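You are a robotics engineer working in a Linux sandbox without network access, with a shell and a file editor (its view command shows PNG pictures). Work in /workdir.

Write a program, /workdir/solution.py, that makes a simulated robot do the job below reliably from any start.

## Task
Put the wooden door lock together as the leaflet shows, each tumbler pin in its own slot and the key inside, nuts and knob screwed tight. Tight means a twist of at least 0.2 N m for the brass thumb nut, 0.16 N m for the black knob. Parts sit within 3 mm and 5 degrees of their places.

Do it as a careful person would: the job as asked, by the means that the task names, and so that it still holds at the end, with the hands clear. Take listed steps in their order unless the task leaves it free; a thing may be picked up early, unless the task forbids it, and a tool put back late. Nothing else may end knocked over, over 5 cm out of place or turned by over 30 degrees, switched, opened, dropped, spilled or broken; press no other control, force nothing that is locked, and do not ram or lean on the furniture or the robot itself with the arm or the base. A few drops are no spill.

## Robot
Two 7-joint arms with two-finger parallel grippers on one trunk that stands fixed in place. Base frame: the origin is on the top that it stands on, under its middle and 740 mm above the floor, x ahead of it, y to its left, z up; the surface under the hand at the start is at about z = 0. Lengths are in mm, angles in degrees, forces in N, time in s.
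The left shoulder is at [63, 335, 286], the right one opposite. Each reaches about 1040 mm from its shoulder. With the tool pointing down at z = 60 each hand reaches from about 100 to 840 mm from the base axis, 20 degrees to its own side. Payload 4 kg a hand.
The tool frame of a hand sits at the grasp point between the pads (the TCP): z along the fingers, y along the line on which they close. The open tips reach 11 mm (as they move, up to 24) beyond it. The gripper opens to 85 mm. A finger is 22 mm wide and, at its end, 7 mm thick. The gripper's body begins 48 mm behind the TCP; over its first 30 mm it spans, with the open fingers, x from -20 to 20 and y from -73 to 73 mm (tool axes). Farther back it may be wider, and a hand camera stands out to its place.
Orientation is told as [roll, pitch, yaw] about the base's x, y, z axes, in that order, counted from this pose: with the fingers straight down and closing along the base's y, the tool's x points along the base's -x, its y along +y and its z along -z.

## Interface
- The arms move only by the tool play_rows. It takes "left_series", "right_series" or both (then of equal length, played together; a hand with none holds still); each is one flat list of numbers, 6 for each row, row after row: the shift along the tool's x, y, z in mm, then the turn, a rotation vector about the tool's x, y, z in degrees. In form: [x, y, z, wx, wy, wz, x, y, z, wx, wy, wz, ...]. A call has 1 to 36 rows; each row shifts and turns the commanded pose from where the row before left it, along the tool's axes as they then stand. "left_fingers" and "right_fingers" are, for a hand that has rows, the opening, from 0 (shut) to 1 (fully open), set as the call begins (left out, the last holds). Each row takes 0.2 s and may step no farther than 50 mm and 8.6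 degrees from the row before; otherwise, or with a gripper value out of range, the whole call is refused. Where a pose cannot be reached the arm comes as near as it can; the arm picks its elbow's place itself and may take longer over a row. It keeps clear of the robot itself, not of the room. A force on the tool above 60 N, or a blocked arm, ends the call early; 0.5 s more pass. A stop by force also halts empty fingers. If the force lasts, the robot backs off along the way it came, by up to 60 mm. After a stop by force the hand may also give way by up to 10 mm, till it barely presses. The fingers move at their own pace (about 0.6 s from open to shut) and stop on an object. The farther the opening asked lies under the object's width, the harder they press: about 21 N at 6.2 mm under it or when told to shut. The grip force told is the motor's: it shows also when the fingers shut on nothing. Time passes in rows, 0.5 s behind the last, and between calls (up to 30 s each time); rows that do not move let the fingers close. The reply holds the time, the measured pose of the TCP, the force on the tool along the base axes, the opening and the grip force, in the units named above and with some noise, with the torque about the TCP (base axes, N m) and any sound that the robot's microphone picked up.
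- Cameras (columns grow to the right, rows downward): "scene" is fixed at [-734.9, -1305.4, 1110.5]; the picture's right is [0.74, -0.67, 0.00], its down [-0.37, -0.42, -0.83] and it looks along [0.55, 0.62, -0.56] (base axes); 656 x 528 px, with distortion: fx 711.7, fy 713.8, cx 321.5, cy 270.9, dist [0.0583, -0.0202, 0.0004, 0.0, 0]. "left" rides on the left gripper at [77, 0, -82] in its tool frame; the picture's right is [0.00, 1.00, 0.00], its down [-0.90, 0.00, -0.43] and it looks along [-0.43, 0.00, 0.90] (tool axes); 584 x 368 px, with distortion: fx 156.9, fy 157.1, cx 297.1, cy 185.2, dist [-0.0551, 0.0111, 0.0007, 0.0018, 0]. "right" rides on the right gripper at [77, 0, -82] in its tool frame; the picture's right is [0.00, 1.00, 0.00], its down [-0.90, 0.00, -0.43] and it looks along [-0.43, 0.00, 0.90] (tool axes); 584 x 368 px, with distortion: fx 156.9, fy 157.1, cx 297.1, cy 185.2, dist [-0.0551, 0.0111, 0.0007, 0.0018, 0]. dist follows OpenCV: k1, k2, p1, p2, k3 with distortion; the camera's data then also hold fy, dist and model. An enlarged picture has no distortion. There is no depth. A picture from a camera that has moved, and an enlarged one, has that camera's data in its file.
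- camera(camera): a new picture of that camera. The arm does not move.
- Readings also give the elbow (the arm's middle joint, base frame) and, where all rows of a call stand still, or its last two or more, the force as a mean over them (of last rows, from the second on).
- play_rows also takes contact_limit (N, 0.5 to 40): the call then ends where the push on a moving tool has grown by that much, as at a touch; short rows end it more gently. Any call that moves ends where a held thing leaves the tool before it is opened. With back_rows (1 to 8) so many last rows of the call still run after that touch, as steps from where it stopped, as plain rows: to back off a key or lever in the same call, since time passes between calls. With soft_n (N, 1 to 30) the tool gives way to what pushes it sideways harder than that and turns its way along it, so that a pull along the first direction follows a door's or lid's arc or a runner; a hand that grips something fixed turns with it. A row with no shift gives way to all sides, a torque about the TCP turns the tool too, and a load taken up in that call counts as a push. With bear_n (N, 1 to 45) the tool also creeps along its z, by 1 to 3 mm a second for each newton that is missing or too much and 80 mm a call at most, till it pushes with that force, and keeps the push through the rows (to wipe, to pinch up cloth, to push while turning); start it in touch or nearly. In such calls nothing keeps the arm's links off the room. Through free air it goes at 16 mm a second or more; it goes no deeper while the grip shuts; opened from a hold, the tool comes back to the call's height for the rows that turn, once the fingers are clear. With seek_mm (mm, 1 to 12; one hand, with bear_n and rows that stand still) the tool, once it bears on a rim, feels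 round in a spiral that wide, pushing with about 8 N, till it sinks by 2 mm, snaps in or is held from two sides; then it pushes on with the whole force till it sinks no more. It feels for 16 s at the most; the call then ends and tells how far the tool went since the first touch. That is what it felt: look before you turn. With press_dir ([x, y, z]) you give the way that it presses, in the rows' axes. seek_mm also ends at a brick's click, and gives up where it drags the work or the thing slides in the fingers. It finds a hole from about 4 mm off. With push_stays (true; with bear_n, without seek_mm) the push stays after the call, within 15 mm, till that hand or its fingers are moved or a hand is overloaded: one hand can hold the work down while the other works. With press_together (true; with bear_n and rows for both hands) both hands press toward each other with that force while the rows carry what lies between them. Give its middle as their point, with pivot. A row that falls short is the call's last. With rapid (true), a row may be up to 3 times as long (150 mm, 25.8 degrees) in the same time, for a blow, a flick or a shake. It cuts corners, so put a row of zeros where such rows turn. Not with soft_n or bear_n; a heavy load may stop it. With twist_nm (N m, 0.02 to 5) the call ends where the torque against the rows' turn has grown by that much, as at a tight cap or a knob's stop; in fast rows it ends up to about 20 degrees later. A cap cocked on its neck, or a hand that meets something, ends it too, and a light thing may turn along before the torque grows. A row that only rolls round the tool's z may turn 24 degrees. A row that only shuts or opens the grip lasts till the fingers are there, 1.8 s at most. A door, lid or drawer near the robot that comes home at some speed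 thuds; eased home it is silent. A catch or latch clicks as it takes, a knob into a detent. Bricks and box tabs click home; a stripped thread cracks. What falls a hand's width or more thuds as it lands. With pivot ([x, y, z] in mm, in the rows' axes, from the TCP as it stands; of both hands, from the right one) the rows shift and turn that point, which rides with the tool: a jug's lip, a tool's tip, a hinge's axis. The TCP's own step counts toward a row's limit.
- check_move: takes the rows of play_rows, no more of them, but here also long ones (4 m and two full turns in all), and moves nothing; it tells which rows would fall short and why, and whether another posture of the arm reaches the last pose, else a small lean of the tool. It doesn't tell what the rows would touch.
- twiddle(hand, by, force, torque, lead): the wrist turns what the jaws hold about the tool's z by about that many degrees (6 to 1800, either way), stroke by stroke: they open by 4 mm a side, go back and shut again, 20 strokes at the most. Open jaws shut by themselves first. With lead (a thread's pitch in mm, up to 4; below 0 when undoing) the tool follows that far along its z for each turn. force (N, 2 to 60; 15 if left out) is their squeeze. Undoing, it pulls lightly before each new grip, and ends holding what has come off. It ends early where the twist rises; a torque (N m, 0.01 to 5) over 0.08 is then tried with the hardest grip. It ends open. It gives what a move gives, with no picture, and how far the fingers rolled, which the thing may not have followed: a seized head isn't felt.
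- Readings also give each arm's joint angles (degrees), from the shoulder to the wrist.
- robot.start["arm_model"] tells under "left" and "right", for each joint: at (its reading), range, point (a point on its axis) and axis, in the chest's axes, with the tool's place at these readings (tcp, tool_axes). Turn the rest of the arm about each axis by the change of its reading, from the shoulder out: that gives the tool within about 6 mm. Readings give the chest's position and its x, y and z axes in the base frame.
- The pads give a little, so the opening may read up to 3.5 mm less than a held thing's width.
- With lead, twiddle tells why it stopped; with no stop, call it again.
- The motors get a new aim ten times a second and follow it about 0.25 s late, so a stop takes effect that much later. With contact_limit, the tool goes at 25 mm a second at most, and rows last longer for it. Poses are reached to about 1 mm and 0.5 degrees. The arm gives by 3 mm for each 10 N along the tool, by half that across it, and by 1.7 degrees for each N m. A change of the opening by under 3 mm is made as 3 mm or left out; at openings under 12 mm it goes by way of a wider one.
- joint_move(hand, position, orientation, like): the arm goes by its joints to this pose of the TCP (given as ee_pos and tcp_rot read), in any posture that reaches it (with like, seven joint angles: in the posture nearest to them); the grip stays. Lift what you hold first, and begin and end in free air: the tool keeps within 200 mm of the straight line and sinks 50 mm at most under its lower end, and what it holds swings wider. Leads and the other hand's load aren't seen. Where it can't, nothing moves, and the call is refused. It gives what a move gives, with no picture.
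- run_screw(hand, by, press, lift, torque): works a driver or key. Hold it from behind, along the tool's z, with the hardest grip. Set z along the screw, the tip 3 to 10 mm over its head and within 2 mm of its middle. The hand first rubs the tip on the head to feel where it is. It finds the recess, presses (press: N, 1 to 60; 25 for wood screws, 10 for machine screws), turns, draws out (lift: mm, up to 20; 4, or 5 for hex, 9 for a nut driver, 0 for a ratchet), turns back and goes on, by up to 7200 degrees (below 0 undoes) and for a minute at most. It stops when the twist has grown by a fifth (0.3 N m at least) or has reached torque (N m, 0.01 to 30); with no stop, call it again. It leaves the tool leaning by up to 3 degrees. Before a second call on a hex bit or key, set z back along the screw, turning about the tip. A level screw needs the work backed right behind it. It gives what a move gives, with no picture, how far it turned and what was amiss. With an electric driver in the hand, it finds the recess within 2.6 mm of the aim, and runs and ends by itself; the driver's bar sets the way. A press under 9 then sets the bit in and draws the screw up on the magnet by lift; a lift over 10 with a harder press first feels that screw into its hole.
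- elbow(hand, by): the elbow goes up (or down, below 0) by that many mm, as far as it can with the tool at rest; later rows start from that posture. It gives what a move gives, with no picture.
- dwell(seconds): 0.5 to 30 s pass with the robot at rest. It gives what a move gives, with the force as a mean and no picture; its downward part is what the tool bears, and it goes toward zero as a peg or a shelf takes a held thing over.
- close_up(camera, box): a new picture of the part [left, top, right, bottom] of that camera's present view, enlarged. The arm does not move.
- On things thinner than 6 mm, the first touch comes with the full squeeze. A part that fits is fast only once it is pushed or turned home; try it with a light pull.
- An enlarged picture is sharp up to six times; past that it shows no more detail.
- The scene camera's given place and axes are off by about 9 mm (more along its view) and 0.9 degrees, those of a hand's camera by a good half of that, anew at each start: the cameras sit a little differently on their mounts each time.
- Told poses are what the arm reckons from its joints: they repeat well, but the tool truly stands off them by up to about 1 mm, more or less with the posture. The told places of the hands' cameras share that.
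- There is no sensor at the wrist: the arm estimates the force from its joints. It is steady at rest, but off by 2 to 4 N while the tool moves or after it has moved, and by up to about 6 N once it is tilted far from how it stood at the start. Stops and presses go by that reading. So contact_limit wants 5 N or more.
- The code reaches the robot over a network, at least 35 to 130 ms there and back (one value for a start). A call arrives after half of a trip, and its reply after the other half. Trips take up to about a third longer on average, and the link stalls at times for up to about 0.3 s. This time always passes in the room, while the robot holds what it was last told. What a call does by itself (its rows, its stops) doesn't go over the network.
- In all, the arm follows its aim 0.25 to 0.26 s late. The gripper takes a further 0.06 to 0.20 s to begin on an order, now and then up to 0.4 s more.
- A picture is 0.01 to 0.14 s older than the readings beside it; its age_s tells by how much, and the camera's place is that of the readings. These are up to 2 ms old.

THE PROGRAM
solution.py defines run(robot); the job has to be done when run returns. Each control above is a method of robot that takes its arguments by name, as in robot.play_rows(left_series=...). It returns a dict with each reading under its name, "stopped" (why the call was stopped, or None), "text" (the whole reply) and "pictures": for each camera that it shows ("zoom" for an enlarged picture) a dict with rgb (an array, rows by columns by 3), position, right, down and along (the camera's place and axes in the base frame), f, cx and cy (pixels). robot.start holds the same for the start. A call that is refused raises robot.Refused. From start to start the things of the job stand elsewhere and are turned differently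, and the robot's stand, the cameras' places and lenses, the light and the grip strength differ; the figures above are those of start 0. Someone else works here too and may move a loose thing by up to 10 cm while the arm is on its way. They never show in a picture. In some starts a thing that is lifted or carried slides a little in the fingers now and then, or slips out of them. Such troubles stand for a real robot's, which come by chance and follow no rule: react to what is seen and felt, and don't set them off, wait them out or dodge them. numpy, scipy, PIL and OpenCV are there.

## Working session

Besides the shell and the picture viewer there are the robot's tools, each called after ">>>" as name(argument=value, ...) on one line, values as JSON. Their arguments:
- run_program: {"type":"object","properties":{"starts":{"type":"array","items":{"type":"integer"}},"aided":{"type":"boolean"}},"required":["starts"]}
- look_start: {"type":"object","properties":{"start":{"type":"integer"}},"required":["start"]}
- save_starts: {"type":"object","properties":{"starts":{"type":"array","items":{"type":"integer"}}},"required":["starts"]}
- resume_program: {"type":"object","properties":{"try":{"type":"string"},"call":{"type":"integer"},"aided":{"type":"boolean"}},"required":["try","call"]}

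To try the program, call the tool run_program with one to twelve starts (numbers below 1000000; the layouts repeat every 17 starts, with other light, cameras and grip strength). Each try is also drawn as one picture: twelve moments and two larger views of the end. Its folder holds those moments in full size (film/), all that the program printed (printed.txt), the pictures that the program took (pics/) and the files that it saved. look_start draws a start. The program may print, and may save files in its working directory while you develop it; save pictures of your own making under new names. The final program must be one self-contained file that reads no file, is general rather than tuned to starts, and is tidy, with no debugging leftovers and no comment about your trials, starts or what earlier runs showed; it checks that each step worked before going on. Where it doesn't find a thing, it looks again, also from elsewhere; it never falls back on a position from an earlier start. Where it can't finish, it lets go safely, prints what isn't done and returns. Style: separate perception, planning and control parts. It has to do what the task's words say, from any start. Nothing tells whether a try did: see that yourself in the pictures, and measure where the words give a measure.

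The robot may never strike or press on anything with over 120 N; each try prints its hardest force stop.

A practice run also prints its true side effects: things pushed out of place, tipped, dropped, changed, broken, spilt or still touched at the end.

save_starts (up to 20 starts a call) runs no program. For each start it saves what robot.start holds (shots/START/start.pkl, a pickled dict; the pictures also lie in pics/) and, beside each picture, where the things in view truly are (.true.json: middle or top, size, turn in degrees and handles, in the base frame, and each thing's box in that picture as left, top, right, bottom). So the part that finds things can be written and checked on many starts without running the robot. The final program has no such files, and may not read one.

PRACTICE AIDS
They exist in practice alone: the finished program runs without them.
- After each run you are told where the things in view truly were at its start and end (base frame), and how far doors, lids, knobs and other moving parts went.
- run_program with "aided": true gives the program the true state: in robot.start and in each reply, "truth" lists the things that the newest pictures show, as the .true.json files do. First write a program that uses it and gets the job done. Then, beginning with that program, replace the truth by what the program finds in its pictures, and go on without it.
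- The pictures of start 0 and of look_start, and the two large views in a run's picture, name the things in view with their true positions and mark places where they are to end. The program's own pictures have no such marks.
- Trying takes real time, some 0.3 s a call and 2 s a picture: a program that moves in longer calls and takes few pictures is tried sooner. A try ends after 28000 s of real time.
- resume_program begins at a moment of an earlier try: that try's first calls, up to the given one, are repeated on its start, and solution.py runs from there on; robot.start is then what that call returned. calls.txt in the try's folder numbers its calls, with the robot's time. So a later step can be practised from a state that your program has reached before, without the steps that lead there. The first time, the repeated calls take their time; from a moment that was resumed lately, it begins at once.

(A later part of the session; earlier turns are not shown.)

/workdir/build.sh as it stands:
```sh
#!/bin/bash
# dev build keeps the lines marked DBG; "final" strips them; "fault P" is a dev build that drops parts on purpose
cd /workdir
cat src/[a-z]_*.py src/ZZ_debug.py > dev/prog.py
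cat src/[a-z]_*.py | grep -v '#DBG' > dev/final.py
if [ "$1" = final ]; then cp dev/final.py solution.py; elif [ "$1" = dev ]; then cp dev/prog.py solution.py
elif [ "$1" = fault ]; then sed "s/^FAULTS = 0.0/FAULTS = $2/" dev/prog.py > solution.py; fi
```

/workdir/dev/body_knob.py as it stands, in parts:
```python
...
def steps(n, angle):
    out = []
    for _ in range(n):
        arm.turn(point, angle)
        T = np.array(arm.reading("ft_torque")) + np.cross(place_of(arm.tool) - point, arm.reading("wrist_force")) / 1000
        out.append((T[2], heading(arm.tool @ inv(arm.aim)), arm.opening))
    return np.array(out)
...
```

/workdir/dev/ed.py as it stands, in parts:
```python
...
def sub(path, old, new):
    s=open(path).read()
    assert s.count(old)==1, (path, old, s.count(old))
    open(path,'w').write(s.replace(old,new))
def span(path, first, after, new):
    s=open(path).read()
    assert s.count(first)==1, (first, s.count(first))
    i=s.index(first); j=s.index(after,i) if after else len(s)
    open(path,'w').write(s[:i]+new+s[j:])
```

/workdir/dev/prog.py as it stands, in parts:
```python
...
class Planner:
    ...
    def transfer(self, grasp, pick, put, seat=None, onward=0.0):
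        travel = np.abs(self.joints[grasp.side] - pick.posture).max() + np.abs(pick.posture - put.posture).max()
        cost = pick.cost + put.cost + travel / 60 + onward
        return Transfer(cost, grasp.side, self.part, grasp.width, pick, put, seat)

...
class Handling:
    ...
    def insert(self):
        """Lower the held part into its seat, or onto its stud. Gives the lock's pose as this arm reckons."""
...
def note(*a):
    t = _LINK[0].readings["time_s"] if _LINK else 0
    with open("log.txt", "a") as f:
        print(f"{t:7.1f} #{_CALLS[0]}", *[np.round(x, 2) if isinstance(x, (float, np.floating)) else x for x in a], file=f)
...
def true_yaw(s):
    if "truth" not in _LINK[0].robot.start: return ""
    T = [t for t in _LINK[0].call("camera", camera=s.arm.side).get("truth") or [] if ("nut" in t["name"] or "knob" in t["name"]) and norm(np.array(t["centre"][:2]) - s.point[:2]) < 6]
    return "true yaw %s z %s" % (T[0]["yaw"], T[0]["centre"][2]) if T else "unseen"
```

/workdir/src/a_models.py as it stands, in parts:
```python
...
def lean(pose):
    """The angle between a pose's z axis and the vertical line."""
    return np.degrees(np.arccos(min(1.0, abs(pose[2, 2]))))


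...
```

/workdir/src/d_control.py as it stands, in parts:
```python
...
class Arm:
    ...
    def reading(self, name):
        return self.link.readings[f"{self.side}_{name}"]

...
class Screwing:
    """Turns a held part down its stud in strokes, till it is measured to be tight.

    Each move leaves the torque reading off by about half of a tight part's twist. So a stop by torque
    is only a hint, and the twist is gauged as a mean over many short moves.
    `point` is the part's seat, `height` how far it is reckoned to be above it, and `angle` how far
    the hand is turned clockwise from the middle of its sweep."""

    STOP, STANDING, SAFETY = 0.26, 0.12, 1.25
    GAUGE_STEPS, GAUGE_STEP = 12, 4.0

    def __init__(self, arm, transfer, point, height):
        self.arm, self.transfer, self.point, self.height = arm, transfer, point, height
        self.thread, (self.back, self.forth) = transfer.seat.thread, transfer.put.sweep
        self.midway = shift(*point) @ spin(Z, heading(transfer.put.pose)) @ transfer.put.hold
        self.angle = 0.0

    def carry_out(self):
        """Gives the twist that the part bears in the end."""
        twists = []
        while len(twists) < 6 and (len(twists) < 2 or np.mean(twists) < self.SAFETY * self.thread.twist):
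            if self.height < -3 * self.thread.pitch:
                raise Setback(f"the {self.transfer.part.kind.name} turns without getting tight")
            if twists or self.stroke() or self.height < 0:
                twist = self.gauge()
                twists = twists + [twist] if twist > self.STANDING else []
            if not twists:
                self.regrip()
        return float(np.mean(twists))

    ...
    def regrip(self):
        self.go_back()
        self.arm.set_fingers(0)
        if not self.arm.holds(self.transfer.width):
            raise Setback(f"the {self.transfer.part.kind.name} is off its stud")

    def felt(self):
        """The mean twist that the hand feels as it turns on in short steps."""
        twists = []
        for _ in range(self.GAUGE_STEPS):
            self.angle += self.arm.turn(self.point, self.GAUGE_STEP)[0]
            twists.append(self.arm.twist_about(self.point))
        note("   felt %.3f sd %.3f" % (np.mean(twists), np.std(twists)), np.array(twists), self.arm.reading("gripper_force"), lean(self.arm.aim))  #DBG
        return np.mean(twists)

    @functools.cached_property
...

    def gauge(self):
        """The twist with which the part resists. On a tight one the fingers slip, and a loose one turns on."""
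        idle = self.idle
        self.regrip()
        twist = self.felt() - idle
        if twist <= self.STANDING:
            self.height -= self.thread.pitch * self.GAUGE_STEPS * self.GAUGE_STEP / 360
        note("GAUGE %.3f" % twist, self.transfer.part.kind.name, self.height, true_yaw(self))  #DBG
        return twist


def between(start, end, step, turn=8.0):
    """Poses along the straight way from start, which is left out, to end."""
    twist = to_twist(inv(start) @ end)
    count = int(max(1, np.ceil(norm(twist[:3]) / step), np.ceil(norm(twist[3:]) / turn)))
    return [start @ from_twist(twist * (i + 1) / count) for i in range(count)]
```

```bash
cd /workdir; python dev/t_gauge.py 033; grep -E "felt|GAUGE|stroke|PLAN (nut|knob)" runs/033_start0/log.txt | cut -c1-200 | head -150
```

```text
mean loose n 36 0.046 sd 0.032 [0.08 0.1  0.15] | weak n 48 0.174 sd 0.028 [0.12 0.13 0.14] | strong 0.3 0.39
win2 loose n 36 0.121 sd 0.046 [0.18 0.21 0.26] | weak n 48 0.331 sd 0.049 [0.25 0.26 0.26] | strong 0.58 0.71
win3 loose n 36 0.103 sd 0.043 [0.16 0.16 0.24] | weak n 48 0.306 sd 0.044 [0.24 0.24 0.25] | strong 0.52 0.66
win4 loose n 36 0.089 sd 0.040 [0.14 0.15 0.22] | weak n 48 0.283 sd 0.047 [0.2  0.22 0.23] | strong 0.49 0.61
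win5 loose n 36 0.079 sd 0.041 [0.13 0.14 0.21] | weak n 48 0.262 sd 0.049 [0.16 0.19 0.2 ] | strong 0.45 0.58
win6 loose n 36 0.072 sd 0.041 [0.13 0.13 0.21] | weak n 48 0.243 sd 0.051 [0.15 0.16 0.16] | strong 0.43 0.53
top4 loose n 36 0.116 sd 0.041 [0.17 0.19 0.22] | weak n 48 0.313 sd 0.036 [0.25 0.26 0.26] | strong 0.51 0.61
  392.1 #257 PLAN nut right  tilt 0.0 (0, 0, np.float64(35.5), [120, 120]) 17.78 45.5
  419.9 #276 PLAN nut right  tilt 0.0 (0, 0, np.float64(35.5), [120, 120]) 17.18 45.5
  469.6 #296 stroke 121 False 5.03
  481.4 #302 stroke 240 False 4.36
  492.8 #307 stroke 240 False 3.69
  505.4 #312 stroke 240 False 3.02
  516.4 #318 stroke 240 False 2.36
  527.3 #323 stroke 240 False 1.69
  538.6 #329 stroke 240 False 1.02
  548.9 #334 stroke 240 False 0.36
  558.6 #339 stroke 105 True 0.06
  572.8 #354    felt 0.036 sd 0.046 [ 0.03  0.03  0.01  0.12  0.08  0.03  0.07  0.    0.05 -0.06 -0.01  0.08] 0.0 0.0
  584.8 #369    felt 0.002 sd 0.089 [ 0.14  0.09  0.   -0.06 -0.17 -0.15 -0.02  0.08  0.04 -0.01  0.02  0.06] 0.1 0.0
  598.1 #385    felt 0.081 sd 0.038 [0.05 0.1  0.04 0.07 0.15 0.01 0.06 0.07 0.11 0.13 0.1  0.09] 21.0 0.0
  598.1 #386 GAUGE 0.062 nut -0.07 true yaw 67.0 z 69.0
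  606.3 #391 stroke 240 False -0.74
  621.9 #407    felt 0.100 sd 0.071 [ 0.23  0.14  0.16 -0.    0.07  0.12  0.05  0.13  0.19  0.08  0.03 -0.  ] 21.5 0.0
  621.9 #408 GAUGE 0.081 nut -0.87 true yaw 157.0 z 69.0
  628.2 #413 stroke 68 True -1.06
  642.3 #429    felt 0.225 sd 0.127 [0.22 0.32 0.13 0.26 0.02 0.18 0.1  0.13 0.33 0.53 0.24 0.24] 20.7 0.0
  642.3 #430 GAUGE 0.206 nut -1.06 true yaw 92.0 z 69.0
  657.5 #447    felt 0.220 sd 0.102 [0.17 0.33 0.24 0.23 0.16 0.11 0.15 0.04 0.25 0.45 0.26 0.26] 20.7 0.0
  657.5 #448 GAUGE 0.201 nut -1.06 true yaw 91.0 z 69.0
  671.2 #464    felt 0.170 sd 0.112 [0.15 0.09 0.24 0.24 0.01 0.1  0.08 0.03 0.14 0.29 0.38 0.3 ] 20.9 0.0
  671.2 #465 GAUGE 0.151 nut -1.06 true yaw 90.0 z 69.0
  684.5 #481    felt 0.166 sd 0.148 [ 0.18  0.18  0.24  0.22  0.2   0.04 -0.13 -0.03  0.06  0.32  0.38  0.34] 20.4 0.0
  684.5 #482 GAUGE 0.147 nut -1.06 true yaw 89.0 z 69.0
  698.5 #498    felt 0.249 sd 0.151 [ 0.29  0.3   0.38  0.22  0.41  0.25  0.1  -0.06  0.07  0.39  0.47  0.19] 21.0 0.0
  698.5 #499 GAUGE 0.230 nut -1.06 true yaw 89.0 z 69.0
  712.5 #515    felt 0.183 sd 0.122 [ 0.35  0.17  0.23  0.21  0.16  0.08  0.06  0.02 -0.02  0.34  0.32  0.29] 20.9 0.0
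  712.5 #516 GAUGE 0.164 nut -1.06 true yaw 88.0 z 69.0
  716.8 #521 PLAN nut right  tilt 12.0 (12, 0, np.float64(35.5), [84, 84]) 28.99 45.5
  745.2 #542 stroke 84 False 6.2
  758.1 #547 stroke 98 True 5.92
  772.0 #562    felt -0.081 sd 0.051 [-0.09 -0.17 -0.13 -0.1  -0.03 -0.03 -0.   -0.02 -0.14 -0.1  -0.11 -0.06] 0.1 12.0
  784.5 #577    felt -0.019 sd 0.087 [-0.13 -0.21 -0.08  0.05 -0.09  0.02  0.05  0.08 -0.04  0.04  0.02  0.06] 0.2 12.0
  798.7 #593    felt -0.006 sd 0.088 [-0.16 -0.11 -0.13 -0.03 -0.02 -0.03  0.09  0.04 -0.01  0.08  0.07  0.13] 20.8 12.0
  798.7 #594 GAUGE 0.044 nut 5.79 true yaw 105.0 z 74.0
  811.1 #600 stroke 165 True 5.33
  827.6 #616    felt -0.041 sd 0.068 [-0.06 -0.08  0.05 -0.01 -0.19 -0.11 -0.08 -0.05 -0.   -0.02  0.06  0.02] 21.1 12.0
  827.6 #617 GAUGE 0.010 nut 5.2 true yaw -109.0 z 73.0
  836.4 #623 stroke 100 True 4.92
  851.7 #639    felt -0.038 sd 0.056 [ 0.01 -0.01 -0.09 -0.03 -0.08 -0.14  0.01 -0.07 -0.06 -0.08  0.    0.07] 20.2 12.0
  851.7 #640 GAUGE 0.012 nut 4.79 true yaw 103.0 z 73.0
  862.4 #646 stroke 138 True 4.4
  878.4 #662    felt -0.047 sd 0.074 [-0.08 -0.14 -0.18  0.03 -0.04  0.01 -0.08 -0.11 -0.08  0.    0.08  0.02] 20.4 12.0
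  878.4 #663 GAUGE 0.003 nut 4.27 true yaw -77.0 z 72.0
  889.0 #669 stroke 96 True 4.0
  904.2 #685    felt 0.017 sd 0.087 [-0.12 -0.07  0.07  0.08  0.04 -0.14 -0.02  0.1   0.04  0.15  0.1  -0.02] 21.4 12.0
  904.2 #686 GAUGE 0.067 nut 3.87 true yaw 149.0 z 72.0
  914.0 #691 stroke 113 True 3.56
  929.6 #707    felt 0.025 sd 0.065 [-0.06 -0.02  0.06  0.11  0.11 -0.05 -0.04  0.01  0.03 -0.01  0.03  0.14] 20.5 12.0
  929.6 #708 GAUGE 0.075 nut 3.42 true yaw -10.0 z 72.0
  938.6 #713 stroke 125 True 3.07
  954.1 #729    felt 0.001 sd 0.121 [-0.08 -0.18 -0.11 -0.17 -0.04  0.14  0.1   0.1  -0.06 -0.    0.12  0.19] 21.3 12.0
  954.1 #730 GAUGE 0.051 nut 2.94 true yaw 177.0 z 71.0
  962.0 #735 stroke 64 True 2.76
  976.2 #751    felt 0.105 sd 0.071 [-0.05  0.05  0.02  0.13  0.13  0.12  0.12  0.18  0.23  0.15  0.05  0.12] 21.3 12.0
  976.2 #752 GAUGE 0.155 nut 2.76 true yaw 59.0 z 71.0
  990.4 #768    felt 0.016 sd 0.072 [ 0.05  0.    0.11 -0.07 -0.05 -0.08 -0.07  0.07  0.11  0.03 -0.02  0.12] 21.1 12.0
  990.4 #769 GAUGE 0.067 nut 2.63 true yaw 13.0 z 71.0
 1001.1 #775 stroke 97 True 2.36
 1016.0 #791    felt 0.031 sd 0.076 [-0.02 -0.07 -0.04 -0.07  0.09  0.14 -0.02  0.11  0.13  0.03 -0.02  0.1 ] 20.6 12.0
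 1016.0 #792 GAUGE 0.082 nut 2.23 true yaw -121.0 z 70.0
 1023.7 #797 stroke 72 True 2.03
 1038.1 #813    felt 0.002 sd 0.112 [-0.19 -0.05 -0.19 -0.05  0.05  0.17 -0.03  0.04  0.03  0.19  0.07 -0.01] 20.9 12.0
 1038.1 #814 GAUGE 0.052 nut 1.89 true yaw 121.0 z 70.0
 1047.2 #819 stroke 132 True 1.53
 1064.0 #835    felt -0.007 sd 0.063 [ 0.04  0.06 -0.05 -0.13 -0.02 -0.02 -0.08 -0.05  0.02 -0.    0.11  0.03] 20.7 12.0
 1064.0 #836 GAUGE 0.043 nut 1.39 true yaw -60.0 z 69.0
 1071.8 #841 stroke 50 True 1.26
 1085.5 #857    felt -0.034 sd 0.034 [-0.06 -0.02  0.02 -0.   -0.06 -0.09 -0.01 -0.04 -0.04  0.01 -0.05 -0.08] 20.3 12.0
 1085.5 #858 GAUGE 0.016 nut 1.12 true yaw -159.0 z 69.0
 1094.7 #863 stroke 106 True 0.83
 1110.1 #879    felt -0.003 sd 0.064 [-0.04 -0.12 -0.01 -0.06  0.05  0.04  0.04  0.06  0.13 -0.04 -0.03 -0.04] 20.8 12.0
 1110.1 #880 GAUGE 0.047 nut 0.69 true yaw 43.0 z 69.0
 1118.0 #885 stroke 83 True 0.46
 1132.6 #901    felt 0.085 sd 0.134 [ 0.29  0.2   0.16  0.05  0.1   0.02 -0.05 -0.1  -0.11 -0.01  0.26  0.21] 20.8 12.0
 1132.6 #902 GAUGE 0.135 nut 0.46 true yaw -29.0 z 69.0
 1146.7 #918    felt 0.146 sd 0.143 [ 0.39  0.21  0.15  0.36  0.27  0.22  0.13 -0.05  0.11 -0.02  0.   -0.02] 21.2 12.0
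 1146.7 #919 GAUGE 0.197 nut 0.46 true yaw -35.0 z 69.0
 1160.3 #935    felt 0.118 sd 0.101 [ 0.02  0.11  0.13  0.2   0.21  0.24  0.22  0.22  0.12  0.03  0.03 -0.1 ] 21.0 12.0
 1160.3 #936 GAUGE 0.168 nut 0.46 true yaw -36.0 z 69.0
 1175.3 #953    felt 0.137 sd 0.158 [-0.08  0.23  0.3   0.21  0.32  0.16  0.25  0.28  0.11 -0.2   0.07 -0.02] 21.0 12.0
 1175.3 #954 GAUGE 0.187 nut 0.46 true yaw -36.0 z 69.0
 1189.5 #970    felt 0.098 sd 0.117 [-0.12  0.2   0.26  0.16  0.22  0.15  0.18  0.13  0.09 -0.02 -0.03 -0.05] 20.6 12.0
 1189.5 #971 GAUGE 0.148 nut 0.46 true yaw -37.0 z 69.0
 1203.6 #987    felt 0.100 sd 0.190 [-0.13  0.11  0.42  0.17  0.23  0.31  0.13  0.22  0.08 -0.02 -0.02 -0.3 ] 21.0 12.0
 1203.6 #988 GAUGE 0.150 nut 0.46 true yaw -37.0 z 69.0
 1207.8 #993 PLAN nut right  tilt 0.0 (0, 0, np.float64(35.5), [120, 120]) 17.54 45.5
 1230.9 #1012 stroke 120 False 5.74
 1241.3 #1017 stroke 240 False 5.07
 1251.3 #1022 stroke 240 False 4.41
 1263.0 #1027 stroke 173 True 3.92
 1276.7 #1042    felt 0.082 sd 0.080 [ 0.04 -0.11  0.1   0.16  0.04  0.08  0.16  0.16  0.2   0.03  0.06  0.07] 0.0 0.0
 1288.5 #1057    felt 0.012 sd 0.064 [ 0.14 -0.02 -0.1  -0.01  0.08 -0.01  0.03 -0.06 -0.05  0.06  0.04  0.05] 0.0 0.0
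 1301.5 #1073    felt 0.111 sd 0.056 [ 0.08  0.07 -0.    0.1   0.2   0.18  0.19  0.07  0.11  0.13  0.13  0.07] 20.5 0.0
 1301.5 #1074 GAUGE 0.063 nut 3.79 true yaw -129.0 z 72.0
 1309.8 #1079 stroke 240 False 3.12
 1320.5 #1084 stroke 240 False 2.46
 1332.8 #1089 stroke 240 False 1.79
 1343.0 #1094 stroke 240 False 1.12
 1354.8 #1100 stroke 240 False 0.45
 1364.7 #1105 stroke 240 False -0.21
 1381.3 #1121    felt 0.287 sd 0.156 [ 0.01  0.18 -0.02  0.26  0.34  0.44  0.47  0.48  0.38  0.28  0.33  0.29] 20.9 0.0
 1381.3 #1122 GAUGE 0.240 nut -0.21 true yaw -69.0 z 69.0
 1395.4 #1138    felt 0.213 sd 0.123 [ 0.22  0.28  0.22  0.21  0.09  0.02 -0.02  0.2   0.36  0.4   0.25  0.32] 20.5 0.0
 1395.4 #1139 GAUGE 0.166 nut -0.21 true yaw -70.0 z 69.0
 1409.2 #1155    felt 0.200 sd 0.142 [ 0.34  0.24  0.2   0.16  0.23  0.05 -0.1   0.13  0.48  0.12  0.33  0.21] 20.6 0.0
 1409.2 #1156 GAUGE 0.152 nut -0.21 true yaw -71.0 z 69.0
 1423.2 #1172    felt 0.265 sd 0.138 [0.33 0.25 0.23 0.25 0.12 0.1  0.08 0.14 0.33 0.53 0.48 0.33] 21.0 0.0
 1423.2 #1173 GAUGE 0.217 nut -0.21 true yaw -72.0 z 69.0
 1438.2 #1189    felt 0.198 sd 0.116 [0.17 0.12 0.17 0.22 0.23 0.14 0.03 0.03 0.15 0.35 0.37 0.39] 20.3 0.0
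 1438.2 #1190 GAUGE 0.151 nut -0.21 true yaw -73.0 z 69.0
 1453.2 #1206    felt 0.239 sd 0.093 [ 0.29  0.25  0.31  0.29  0.22  0.2   0.22 -0.    0.13  0.32  0.27  0.36] 20.9 0.0
 1453.2 #1207 GAUGE 0.191 nut -0.21 true yaw -74.0 z 69.0
 1458.2 #1212 PLAN nut left  tilt 12.0 (12, 0, np.float64(35.5), [120, 120]) 21.8 45.5
 1489.1 #1233 stroke 120 False 6.19
 1509.4 #1239 stroke 240 False 5.52
 1530.6 #1244 stroke 240 False 4.86
 1549.8 #1250 stroke 240 False 4.19
 1571.3 #1256 stroke 240 True 3.52
 1588.8 #1271    felt -0.020 sd 0.056 [-0.07  0.   -0.01  0.04 -0.11 -0.03  0.04 -0.1   0.    0.06  0.01 -0.08] 0.1 12.0
 1601.3 #1286    felt -0.011 sd 0.069 [-0.02  0.08 -0.06 -0.1  -0.01 -0.04  0.04 -0.02  0.03 -0.1  -0.07  0.14] 0.1 12.0
 1615.9 #1303    felt -0.015 sd 0.083 [-0.14  0.02 -0.08  0.02  0.07 -0.05 -0.04 -0.11  0.06 -0.11  0.02  0.15] 21.1 12.0
 1615.9 #1304 GAUGE 0.001 nut 3.39 true yaw 155.0 z 72.0
 1624.8 #1309 stroke 97 True 3.12
 1639.8 #1325    felt 0.004 sd 0.044 [ 0.02  0.08  0.02 -0.02 -0.01  0.01 -0.06 -0.08  0.02  0.04 -0.04  0.04] 21.0 12.0
 1639.8 #1326 GAUGE 0.019 nut 2.99 true yaw 11.0 z 71.0
 1653.3 #1332 stroke 150 True 2.57
 1669.4 #1348    felt 0.056 sd 0.059 [ 0.08 -0.01  0.08  0.04  0.1   0.07 -0.    0.06  0.07  0.04 -0.05  0.2 ] 20.8 12.0
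 1669.4 #1349 GAUGE 0.071 nut 2.44 true yaw 171.0 z 71.0
 1681.3 #1354 stroke 240 False 1.77
 1700.4 #1360 stroke 240 False 1.1
 1721.4 #1366 stroke 240 False 0.44
 1734.9 #1372 stroke 86 True 0.2
 1750.0 #1388    felt 0.142 sd 0.143 [ 0.3   0.28  0.18  0.12  0.06  0.1   0.17 -0.02 -0.1  -0.04  0.26  0.38] 20.5 12.0
 1750.0 #1389 GAUGE 0.157 nut 0.2 true yaw 129.0 z 69.0
 1764.2 #1405    felt 0.145 sd 0.135 [ 0.31  0.29  0.19  0.11  0.16  0.03  0.14  0.02 -0.04 -0.05  0.17  0.4 ] 20.6 12.0
 1764.2 #1406 GAUGE 0.160 nut 0.2 true yaw 129.0 z 69.0
 1778.2 #1422    felt 0.138 sd 0.143 [ 0.3   0.33  0.28  0.25  0.05  0.16  0.06 -0.02  0.05 -0.12  0.02  0.3 ] 20.8 12.0
 1778.2 #1423 GAUGE 0.153 nut 0.2 true yaw 128.0 z 69.0
 1793.3 #1440    felt 0.142 sd 0.137 [ 0.28  0.35  0.24  0.09  0.18  0.06  0.22  0.12  0.   -0.19  0.11  0.23] 20.8 12.0
 1793.3 #1441 GAUGE 0.157 nut 0.2 true yaw 127.0 z 69.0
 1807.9 #1458    felt 0.160 sd 0.094 [ 0.28  0.2   0.2   0.18  0.22  0.16  0.18  0.15 -0.    0.03  0.02  0.31] 20.7 12.0
 1807.9 #1459 GAUGE 0.175 nut 0.2 true yaw 126.0 z 69.0
 1822.6 #1475    felt 0.127 sd 0.109 [ 0.27  0.19  0.27  0.21  0.16  0.09  0.01  0.18 -0.02 -0.01 -0.03  0.21] 20.5 12.0
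 1822.6 #1476 GAUGE 0.143 nut 0.2 true yaw 126.0 z 69.0
 1827.6 #1481 PLAN knob right  tilt 0.0 (0, 0, np.float64(38.0), [120, 120]) 21.76 48.0
 1867.3 #1505 stroke 120 False 6.6
```

```bash
cd /workdir; cat dev/ed.py; python - <<'EOF'
import sys; sys.path.insert(0,'dev')
from ed import *
sub(d,'''    Each move leaves the torque reading off by about half of a tight part's twist. So a stop by torque
    is only a hint, and the twist is gauged as a mean over many short moves.
''','''    Each move leaves the torque reading off by about half of a tight part's twist. So a stop by torque
    is only a hint, and the twist is gauged over many short moves, and several times running.
''')
sub(d,'''    STOP, STANDING, SAFETY = 0.26, 0.12, 1.25
    GAUGE_STEPS, GAUGE_STEP = 12, 4.0
''','''    STOP, STANDING, SAFETY = 0.26, 0.11, 1.25
    GAUGE_STEPS, GAUGE_STEP, PEAK_STEPS = 12, 4.0, 4
''')
sub(d,'''        """Gives the twist that the part bears in the end."""
        twists = []
        while len(twists) < 6 and (len(twists) < 2 or''','''        """Gives the twist that the part bears in the end."""
        twists = []
        while len(twists) < 6 and (len(twists) < 3 or''')
sub(d,'''twists = twists + [twist] if twist > self.STANDING else []''','''twists = [] if twist is None else twists + [twist]''')
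sub(d,'''        """The mean twist that the hand feels as it turns on in short steps."""''','''        """The twists that the hand feels as it turns on in short steps."""''')
sub(d,'''self.arm.reading("gripper_force"), lean(self.arm.aim))  #DBG
        return np.mean(twists)
''','''self.arm.reading("gripper_force"), lean(self.arm.aim))  #DBG
        return np.array(twists)
''')
span(d,'    def gauge(self):','def between(start','''    def gauge(self):
        """The twist that the part bears without turning, or None if it turns on.

        On a tight part the fingers slip from facet to facet. The twist peaks as they climb a corner."""
        idle = self.idle
        self.regrip()
        twists = self.felt() - idle
        peak = np.convolve(twists, np.ones(self.PEAK_STEPS), "valid").max() / self.PEAK_STEPS
        note("GAUGE %.3f" % twists.mean(), self.transfer.part.kind.name, self.height, true_yaw(self), "peak %.3f" % peak)  #DBG
        if twists.mean() > self.STANDING:
            return peak
        self.height -= self.thread.pitch * self.GAUGE_STEPS * self.GAUGE_STEP / 360
        return None


''')
EOF
grep -n "class Screwing" -A92 src/d_control.py; grep -n "class Thread" -A25 src/a_models.py; grep -n "Thread(" src/*.py
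```

```text
a,b,c,d,e=[f'/workdir/src/{n}.py' for n in ('a_models','b_perception','c_planning','d_control','e_job')]
def sub(path, old, new):
    s=open(path).read()
    assert s.count(old)==1, (path, old, s.count(old))
    open(path,'w').write(s.replace(old,new))
def span(path, first, after, new):
    s=open(path).read()
    assert s.count(first)==1, (first, s.count(first))
    i=s.index(first); j=s.index(after,i) if after else len(s)
    open(path,'w').write(s[:i]+new+s[j:])
166:class Screwing:
167-    """Turns a held part down its stud in strokes, till it is measured to be tight.
168-
169-    Each move leaves the torque reading off by about half of a tight part's twist. So a stop by torque
170-    is only a hint, and the twist is gauged over many short moves, and several times running.
171-    `point` is the part's seat, `height` how far it is reckoned to be above it, and `angle` how far
172-    the hand is turned clockwise from the middle of its sweep."""
173-
174-    STOP, STANDING, SAFETY = 0.26, 0.11, 1.25
175-    GAUGE_STEPS, GAUGE_STEP, PEAK_STEPS = 12, 4.0, 4
176-
177-    def __init__(self, arm, transfer, point, height):
178-        self.arm, self.transfer, self.point, self.height = arm, transfer, point, height
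179-        self.thread, (self.back, self.forth) = transfer.seat.thread, transfer.put.sweep
180-        self.midway = shift(*point) @ spin(Z, heading(transfer.put.pose)) @ transfer.put.hold
181-        self.angle = 0.0
182-
183-    def carry_out(self):
184-        """Gives the twist that the part bears in the end."""
185-        twists = []
186-        while len(twists) < 6 and (len(twists) < 3 or np.mean(twists) < self.SAFETY * self.thread.twist):
187-            if self.height < -3 * self.thread.pitch:
188-                raise Setback(f"the {self.transfer.part.kind.name} turns without getting tight")
189-            if twists or self.stroke() or self.height < 0:
190-                twist = self.gauge()
191-                twists = [] if twist is None else twists + [twist]
192-            if not twists:
193-                self.regrip()
194-        return float(np.mean(twists))
195-
196-    def stroke(self):
197-        """Turn to the end of the sweep. Tells whether the hand was stopped on the way."""
198-        sink = np.clip(self.height, 0, self.thread.pitch * (self.forth - self.angle) / 360)
199-        turned, stopped = self.arm.turn(self.point, self.forth - self.angle, sink, twist_nm=self.STOP)
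200-        self.angle += turned
201-        self.height -= self.thread.pitch * turned / 360
202-        note("stroke", round(turned), bool(stopped), self.height)  #DBG
203-        return bool(stopped)
204-
205-    def go_back(self):
206-        """Let go, and return to the start of the sweep."""
207-        arm = self.arm
208-        arm.set_fingers(self.transfer.put.opening)
209-        arm.home_in(lifted(about(self.point, -self.angle) @ self.midway, max(self.height, 0)))
210-        arm.turn(self.point, -self.back - self.angle)
211-        self.angle = -self.back
212-
213-    def regrip(self):
214-        self.go_back()
215-        self.arm.set_fingers(0)
216-        if not self.arm.holds(self.transfer.width):
217-            raise Setback(f"the {self.transfer.part.kind.name} is off its stud")
218-
219-    def felt(self):
220-        """The twists that the hand feels as it turns on in short steps."""
221-        twists = []
222-        for _ in range(self.GAUGE_STEPS):
223-            self.angle += self.arm.turn(self.point, self.GAUGE_STEP)[0]
224-            twists.append(self.arm.twist_about(self.point))
225-        note("   felt %.3f sd %.3f" % (np.mean(twists), np.std(twists)), np.array(twists), self.arm.reading("gripper_force"), lean(self.arm.aim))  #DBG
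226-        return np.array(twists)
227-
228-    @functools.cached_property
229-    def idle(self):
230-        """What the hand feels in such steps with the fingers open."""
231-        twists = []
232-        for _ in range(2):
233-            self.go_back()
234-            twists.append(self.felt())
235-        return np.mean(twists)
236-
237-    def gauge(self):
238-        """The twist that the part bears without turning, or None if it turns on.
239-
240-        On a tight part the fingers slip from facet to facet. The twist peaks as they climb a corner."""
241-        idle = self.idle
242-        self.regrip()
243-        twists = self.felt() - idle
244-        peak = np.convolve(twists, np.ones(self.PEAK_STEPS), "valid").max() / self.PEAK_STEPS
245-        note("GAUGE %.3f" % twists.mean(), self.transfer.part.kind.name, self.height, true_yaw(self), "peak %.3f" % peak)  #DBG
246-        if twists.mean() > self.STANDING:
247-            return peak
248-        self.height -= self.thread.pitch * self.GAUGE_STEPS * self.GAUGE_STEP / 360
249-        return None
250-
251-
252-def between(start, end, step, turn=8.0):
253-    """Poses along the straight way from start, which is left out, to end."""
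254-    twist = to_twist(inv(start) @ end)
255-    count = int(max(1, np.ceil(norm(twist[:3]) / step), np.ceil(norm(twist[3:]) / turn)))
256-    return [start @ from_twist(twist * (i + 1) / count) for i in range(count)]
src/a_models.py:347:         *(Seat(KINDS["nut"], shift(x, y, 61), 72.5, Thread(1.0, 0.2), 6) for x, y in STUDS),
src/a_models.py:348:         Seat(KINDS["knob"], shift(145, -30, 46.6), 58.5, Thread(1.0, 0.16), 7)]
```

```bash
cd /workdir; ./build.sh dev; python -c "import ast;ast.parse(open('solution.py').read())"
```

```text
(no output)
```

>>> run_program(starts=[38,73,70,76,68,79], aided=true)

```text
start 38: the program ran to its end; ended at 1698 s after 1165 calls; force stops 0; side effects: none; picture: runs/034_start38/film.png
truly, at the start (base frame, mm): notched sliding bar middle [166.0, 153.0, 18.0], turned 77.0 degrees; red tumbler pin middle [-10.0, -91.0, 12.0], turned 52.0 degrees; cream tumbler pin middle [-108.0, -76.0, 12.0], turned -16.0 degrees; black tumbler pin middle [308.0, 168.0, 12.0], turned 101.0 degrees; yellow tumbler pin middle [247.0, -208.0, 12.0], turned 42.0 degrees; toothed wooden key middle [269.0, -26.0, 6.0], turned 92.0 degrees; lock front board middle [800.0, -50.0, 15.0], turned -125.0 degrees; brass thumb nut middle [449.0, 138.0, 7.0], turned 86.0 degrees; brass thumb nut middle [346.0, 112.0, 7.0], turned 141.0 degrees; brass thumb nut middle [790.0, 133.0, 7.0], turned 99.0 degrees; brass thumb nut middle [508.0, 165.0, 7.0], turned 54.0 degrees; black knob middle [134.0, -112.0, 16.0], turned -133.0 degrees; lock leaflet middle [478.0, 331.0, 133.0], turned 0.0 degrees
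truly, at the end (base frame, mm): notched sliding bar middle [505.0, -35.0, 42.0], turned 0.0 degrees; toothed wooden key middle [441.0, 8.0, 42.0], turned 0.0 degrees; lock front board middle [490.0, -5.0, 64.0], turned -180.0 degrees; brass thumb nut middle [402.0, 54.0, 69.0], turned 60.0 degrees; brass thumb nut middle [578.0, 54.0, 69.0], turned 154.0 degrees; brass thumb nut middle [402.0, -64.0, 69.0], turned 51.0 degrees; brass thumb nut middle [578.0, -64.0, 69.0], turned 19.0 degrees; black knob middle [635.0, -35.0, 64.0], turned -88.0 degrees; lock leaflet middle [478.0, 331.0, 133.0], turned 0.0 degrees
The nut is tight: 0.26 N m.
The nut is tight: 0.40 N m.
The nut is tight: 0.31 N m.
The nut is tight: 0.26 N m.
The knob is tight: 0.28 N m.
The lock is together.

start 73: the program ran to its end; ended at 5359 s after 2912 calls; force stops 0; side effects: none; picture: runs/034_start73/film.png
truly, at the start (base frame, mm): notched sliding bar middle [149.0, 89.0, 18.0], turned 90.0 degrees; red tumbler pin middle [299.0, 38.0, 12.0], turned -176.0 degrees; cream tumbler pin middle [222.0, -42.0, 12.0], turned -23.0 degrees; black tumbler pin middle [384.0, -185.0, 12.0], turned 50.0 degrees; yellow tumbler pin middle [296.0, 134.0, 12.0], turned -24.0 degrees; toothed wooden key middle [379.0, 18.0, 6.0], turned 98.0 degrees; lock front board middle [926.0, -122.0, 15.0], turned -6.0 degrees; brass thumb nut middle [625.0, 109.0, 7.0], turned -5.0 degrees; brass thumb nut middle [896.0, 213.0, 7.0], turned -31.0 degrees; brass thumb nut middle [559.0, 143.0, 7.0], turned -67.0 degrees; brass thumb nut middle [638.0, -153.0, 7.0], turned 159.0 degrees; black knob middle [-12.0, 122.0, 16.0], turned 67.0 degrees; lock leaflet middle [558.0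, 312.0, 133.0], turned -2.0 degrees
truly, at the end (base frame, mm): notched sliding bar middle [605.0, -35.0, 42.0], turned 0.0 degrees; toothed wooden key middle [542.0, 8.0, 42.0], turned 0.0 degrees; lock front board middle [590.0, -4.0, 64.0], turned 0.0 degrees; brass thumb nut middle [678.0, -64.0, 69.0], turned -89.0 degrees; brass thumb nut middle [678.0, 54.0, 68.0], turned -77.0 degrees; brass thumb nut middle [502.0, 54.0, 69.0], turned -98.0 degrees; brass thumb nut middle [586.0, -380.0, 12.0], turned -112.0 degrees; black knob middle [-12.0, 122.0, 16.0], turned 67.0 degrees; lock leaflet middle [558.0, 312.0, 133.0], turned -2.0 degrees
Trying again: the right arm was stopped: stopped in row 5 (right hand): the held thing left the tool; the commanded pose is now the measured one.
The nut is tight: 0.37 N m.
Trying again: the right arm was stopped: stopped (right hand): the held thing left the tool; the commanded pose is now the measured one.
The nut is tight: 0.45 N m.
The nut is tight: 0.32 N m.
Trying again: the fingers didn't close on the nut.
Trying again: the nut isn't where it was.
Trying again: the nut has been moved.
Trying again: the left arm finds no clear way.
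Trying again: the left arm finds no clear way.
Trying again: the left arm finds no clear way.
Trying again: the nut isn't where it was.
Trying again: the nut isn't where it was.
Trying again: the nut isn't where it was.
Trying again: no hand gets at the nut.
Trying again: the nut isn't where it was.
Given up: the nut won't go in its place. Not in place: nut, knob.

start 70: the program ran to its end; ended at 1616 s after 1060 calls; force stops 0; side effects: none; picture: runs/034_start70/film.png
truly, at the start (base frame, mm): notched sliding bar middle [314.0, 310.0, 18.0], turned 9.0 degrees; red tumbler pin middle [149.0, 159.0, 12.0], turned -31.0 degrees; cream tumbler pin middle [620.0, 153.0, 12.0], turned -77.0 degrees; black tumbler pin middle [488.0, 154.0, 12.0], turned 78.0 degrees; yellow tumbler pin middle [490.0, 404.0, 12.0], turned 32.0 degrees; toothed wooden key middle [274.0, 70.0, 6.0], turned -4.0 degrees; lock front board middle [336.0, -428.0, 15.0], turned -82.0 degrees; brass thumb nut middle [470.0, 41.0, 7.0], turned -116.0 degrees; brass thumb nut middle [520.0, -258.0, 7.0], turned -102.0 degrees; brass thumb nut middle [492.0, -34.0, 7.0], turned 32.0 degrees; brass thumb nut middle [557.0, -438.0, 7.0], turned 117.0 degrees; black knob middle [420.0, 209.0, 16.0], turned 146.0 degrees; lock leaflet middle [659.0, -113.0, 133.0], turned -90.0 degrees
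truly, at the end (base frame, mm): notched sliding bar middle [315.0, -155.0, 42.0], turned -90.0 degrees; toothed wooden key middle [357.0, -91.0, 42.0], turned -90.0 degrees; lock front board middle [346.0, -140.0, 64.0], turned 90.0 degrees; brass thumb nut middle [286.0, -52.0, 69.0], turned -132.0 degrees; brass thumb nut middle [286.0, -228.0, 69.0], turned -25.0 degrees; brass thumb nut middle [404.0, -228.0, 69.0], turned 125.0 degrees; black knob middle [314.0, -285.0, 64.0], turned 101.0 degrees
The nut is tight: 0.33 N m.
The nut is tight: 0.30 N m.
The nut is tight: 0.33 N m.
The nut is tight: 0.29 N m.
The knob is tight: 0.26 N m.
The lock is together.

start 76: the program ran to its end; ended at 1829 s after 1238 calls; force stops 0; side effects: none; picture: runs/034_start76/film.png
truly, at the start (base frame, mm): notched sliding bar middle [136.0, 50.0, 18.0], turned 91.0 degrees; red tumbler pin middle [411.0, 80.0, 12.0], turned 175.0 degrees; cream tumbler pin middle [321.0, 107.0, 12.0], turned -114.0 degrees; black tumbler pin middle [354.0, 3.0, 12.0], turned -106.0 degrees; yellow tumbler pin middle [218.0, 45.0, 12.0], turned 178.0 degrees; toothed wooden key middle [398.0, -163.0, 6.0], turned -70.0 degrees; lock front board middle [928.0, -18.0, 15.0], turned -5.0 degrees; brass thumb nut middle [762.0, 223.0, 7.0], turned -66.0 degrees; brass thumb nut middle [476.0, 145.0, 7.0], turned 28.0 degrees; brass thumb nut middle [849.0, 172.0, 7.0], turned -128.0 degrees; brass thumb nut middle [712.0, -181.0, 7.0], turned 176.0 degrees; black knob middle [168.0, -133.0, 16.0], turned 79.0 degrees; lock leaflet middle [516.0, 324.0, 133.0], turned -2.0 degrees
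truly, at the end (base frame, mm): notched sliding bar middle [607.0, -35.0, 42.0], turned 0.0 degrees; toothed wooden key middle [542.0, 7.0, 42.0], turned 0.0 degrees; lock front board middle [589.0, -5.0, 64.0], turned 0.0 degrees; brass thumb nut middle [678.0, 54.0, 69.0], turned -98.0 degrees; brass thumb nut middle [502.0, 54.0, 69.0], turned 18.0 degrees; brass thumb nut middle [502.0, -64.0, 69.0], turned -170.0 degrees; brass thumb nut middle [678.0, -64.0, 69.0], turned 176.0 degrees; black knob middle [737.0, -36.0, 64.0], turned 124.0 degrees; lock leaflet middle [516.0, 324.0, 133.0], turned -2.0 degrees
Trying again: the front board doesn't sit.
The nut is tight: 0.29 N m.
The nut is tight: 0.27 N m.
The nut is tight: 0.30 N m.
The nut is tight: 0.25 N m.
The knob is tight: 0.43 N m.
The lock is together.

start 68: the program ran to its end; ended at 1831 s after 1320 calls; force stops 0; side effects: none; picture: runs/034_start68/film.png
truly, at the start (base frame, mm): notched sliding bar middle [447.0, 275.0, 18.0], turned 3.0 degrees; red tumbler pin middle [469.0, 53.0, 12.0], turned -162.0 degrees; cream tumbler pin middle [180.0, 76.0, 12.0], turned 168.0 degrees; black tumbler pin middle [366.0, 193.0, 12.0], turned 105.0 degrees; yellow tumbler pin middle [500.0, -41.0, 12.0], turned -51.0 degrees; toothed wooden key middle [295.0, -24.0, 6.0], turned 4.0 degrees; lock front board middle [216.0, -513.0, 15.0], turned -59.0 degrees; brass thumb nut middle [489.0, -383.0, 7.0], turned -28.0 degrees; brass thumb nut middle [498.0, -466.0, 7.0], turned -67.0 degrees; brass thumb nut middle [498.0, -239.0, 7.0], turned -20.0 degrees; brass thumb nut middle [185.0, -256.0, 7.0], turned 135.0 degrees; black knob middle [207.0, 239.0, 16.0],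 turned 56.0 degrees; lock leaflet middle [678.0, -223.0, 133.0], turned -89.0 degrees
truly, at the end (base frame, mm): notched sliding bar middle [315.0, -255.0, 42.0], turned -90.0 degrees; toothed wooden key middle [357.0, -191.0, 42.0], turned -90.0 degrees; lock front board middle [345.0, -240.0, 64.0], turned 90.0 degrees; brass thumb nut middle [286.0, -328.0, 69.0], turned -39.0 degrees; brass thumb nut middle [404.0, -328.0, 68.0], turned -77.0 degrees; brass thumb nut middle [404.0, -152.0, 69.0], turned -15.0 degrees; brass thumb nut middle [286.0, -152.0, 69.0], turned 124.0 degrees; black knob middle [314.0, -385.0, 64.0], turned -34.0 degrees
The nut is tight: 0.43 N m.
The nut is tight: 0.40 N m.
The nut is tight: 0.28 N m.
The nut is tight: 0.46 N m.
The knob is tight: 0.24 N m.
The lock is together.

start 79: the program ran to its end; ended at 1698 s after 1174 calls; force stops 0; side effects: none; picture: runs/034_start79/film.png
truly, at the start (base frame, mm): notched sliding bar middle [419.0, 335.0, 18.0], turned -13.0 degrees; red tumbler pin middle [218.0, -156.0, 12.0], turned -153.0 degrees; cream tumbler pin middle [386.0, 101.0, 12.0], turned -67.0 degrees; black tumbler pin middle [131.0, 201.0, 12.0], turned 126.0 degrees; yellow tumbler pin middle [506.0, 110.0, 12.0], turned 18.0 degrees; toothed wooden key middle [518.0, -124.0, 6.0], turned -89.0 degrees; lock front board middle [294.0, -569.0, 15.0], turned 124.0 degrees; brass thumb nut middle [196.0, -269.0, 7.0], turned -143.0 degrees; brass thumb nut middle [500.0, -345.0, 7.0], turned -16.0 degrees; brass thumb nut middle [459.0, -510.0, 7.0], turned 25.0 degrees; brass thumb nut middle [650.0, -470.0, 7.0], turned 167.0 degrees; black knob middle [218.0, 102.0, 16.0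], turned 177.0 degrees; cover bead middle [345.0, -731.0, 6.0], turned 0.0 degrees; lock leaflet middle [670.0, -166.0, 133.0], turned -93.0 degrees; cover bead middle [345.0, -795.0, 6.0], turned 0.0 degrees; corner peg middle [472.0, -869.0, 35.0], turned -90.0 degrees
truly, at the end (base frame, mm): notched sliding bar middle [315.0, -256.0, 42.0], turned -90.0 degrees; toothed wooden key middle [357.0, -192.0, 42.0], turned -90.0 degrees; lock front board middle [344.0, -240.0, 64.0], turned -90.0 degrees; brass thumb nut middle [286.0, -152.0, 68.0], turned -150.0 degrees; brass thumb nut middle [404.0, -152.0, 69.0], turned -8.0 degrees; brass thumb nut middle [286.0, -328.0, 68.0], turned 33.0 degrees; brass thumb nut middle [404.0, -328.0, 68.0], turned 154.0 degrees; black knob middle [314.0, -386.0, 64.0], turned 86.0 degrees
The nut is tight: 0.38 N m.
The nut is tight: 0.48 N m.
The nut is tight: 0.46 N m.
The nut is tight: 0.38 N m.
Trying again: the right arm was stopped: stopped in row 5 (right hand): the held thing left the tool; the commanded pose is now the measured one.
The knob is tight: 0.34 N m.
The lock is together.
```

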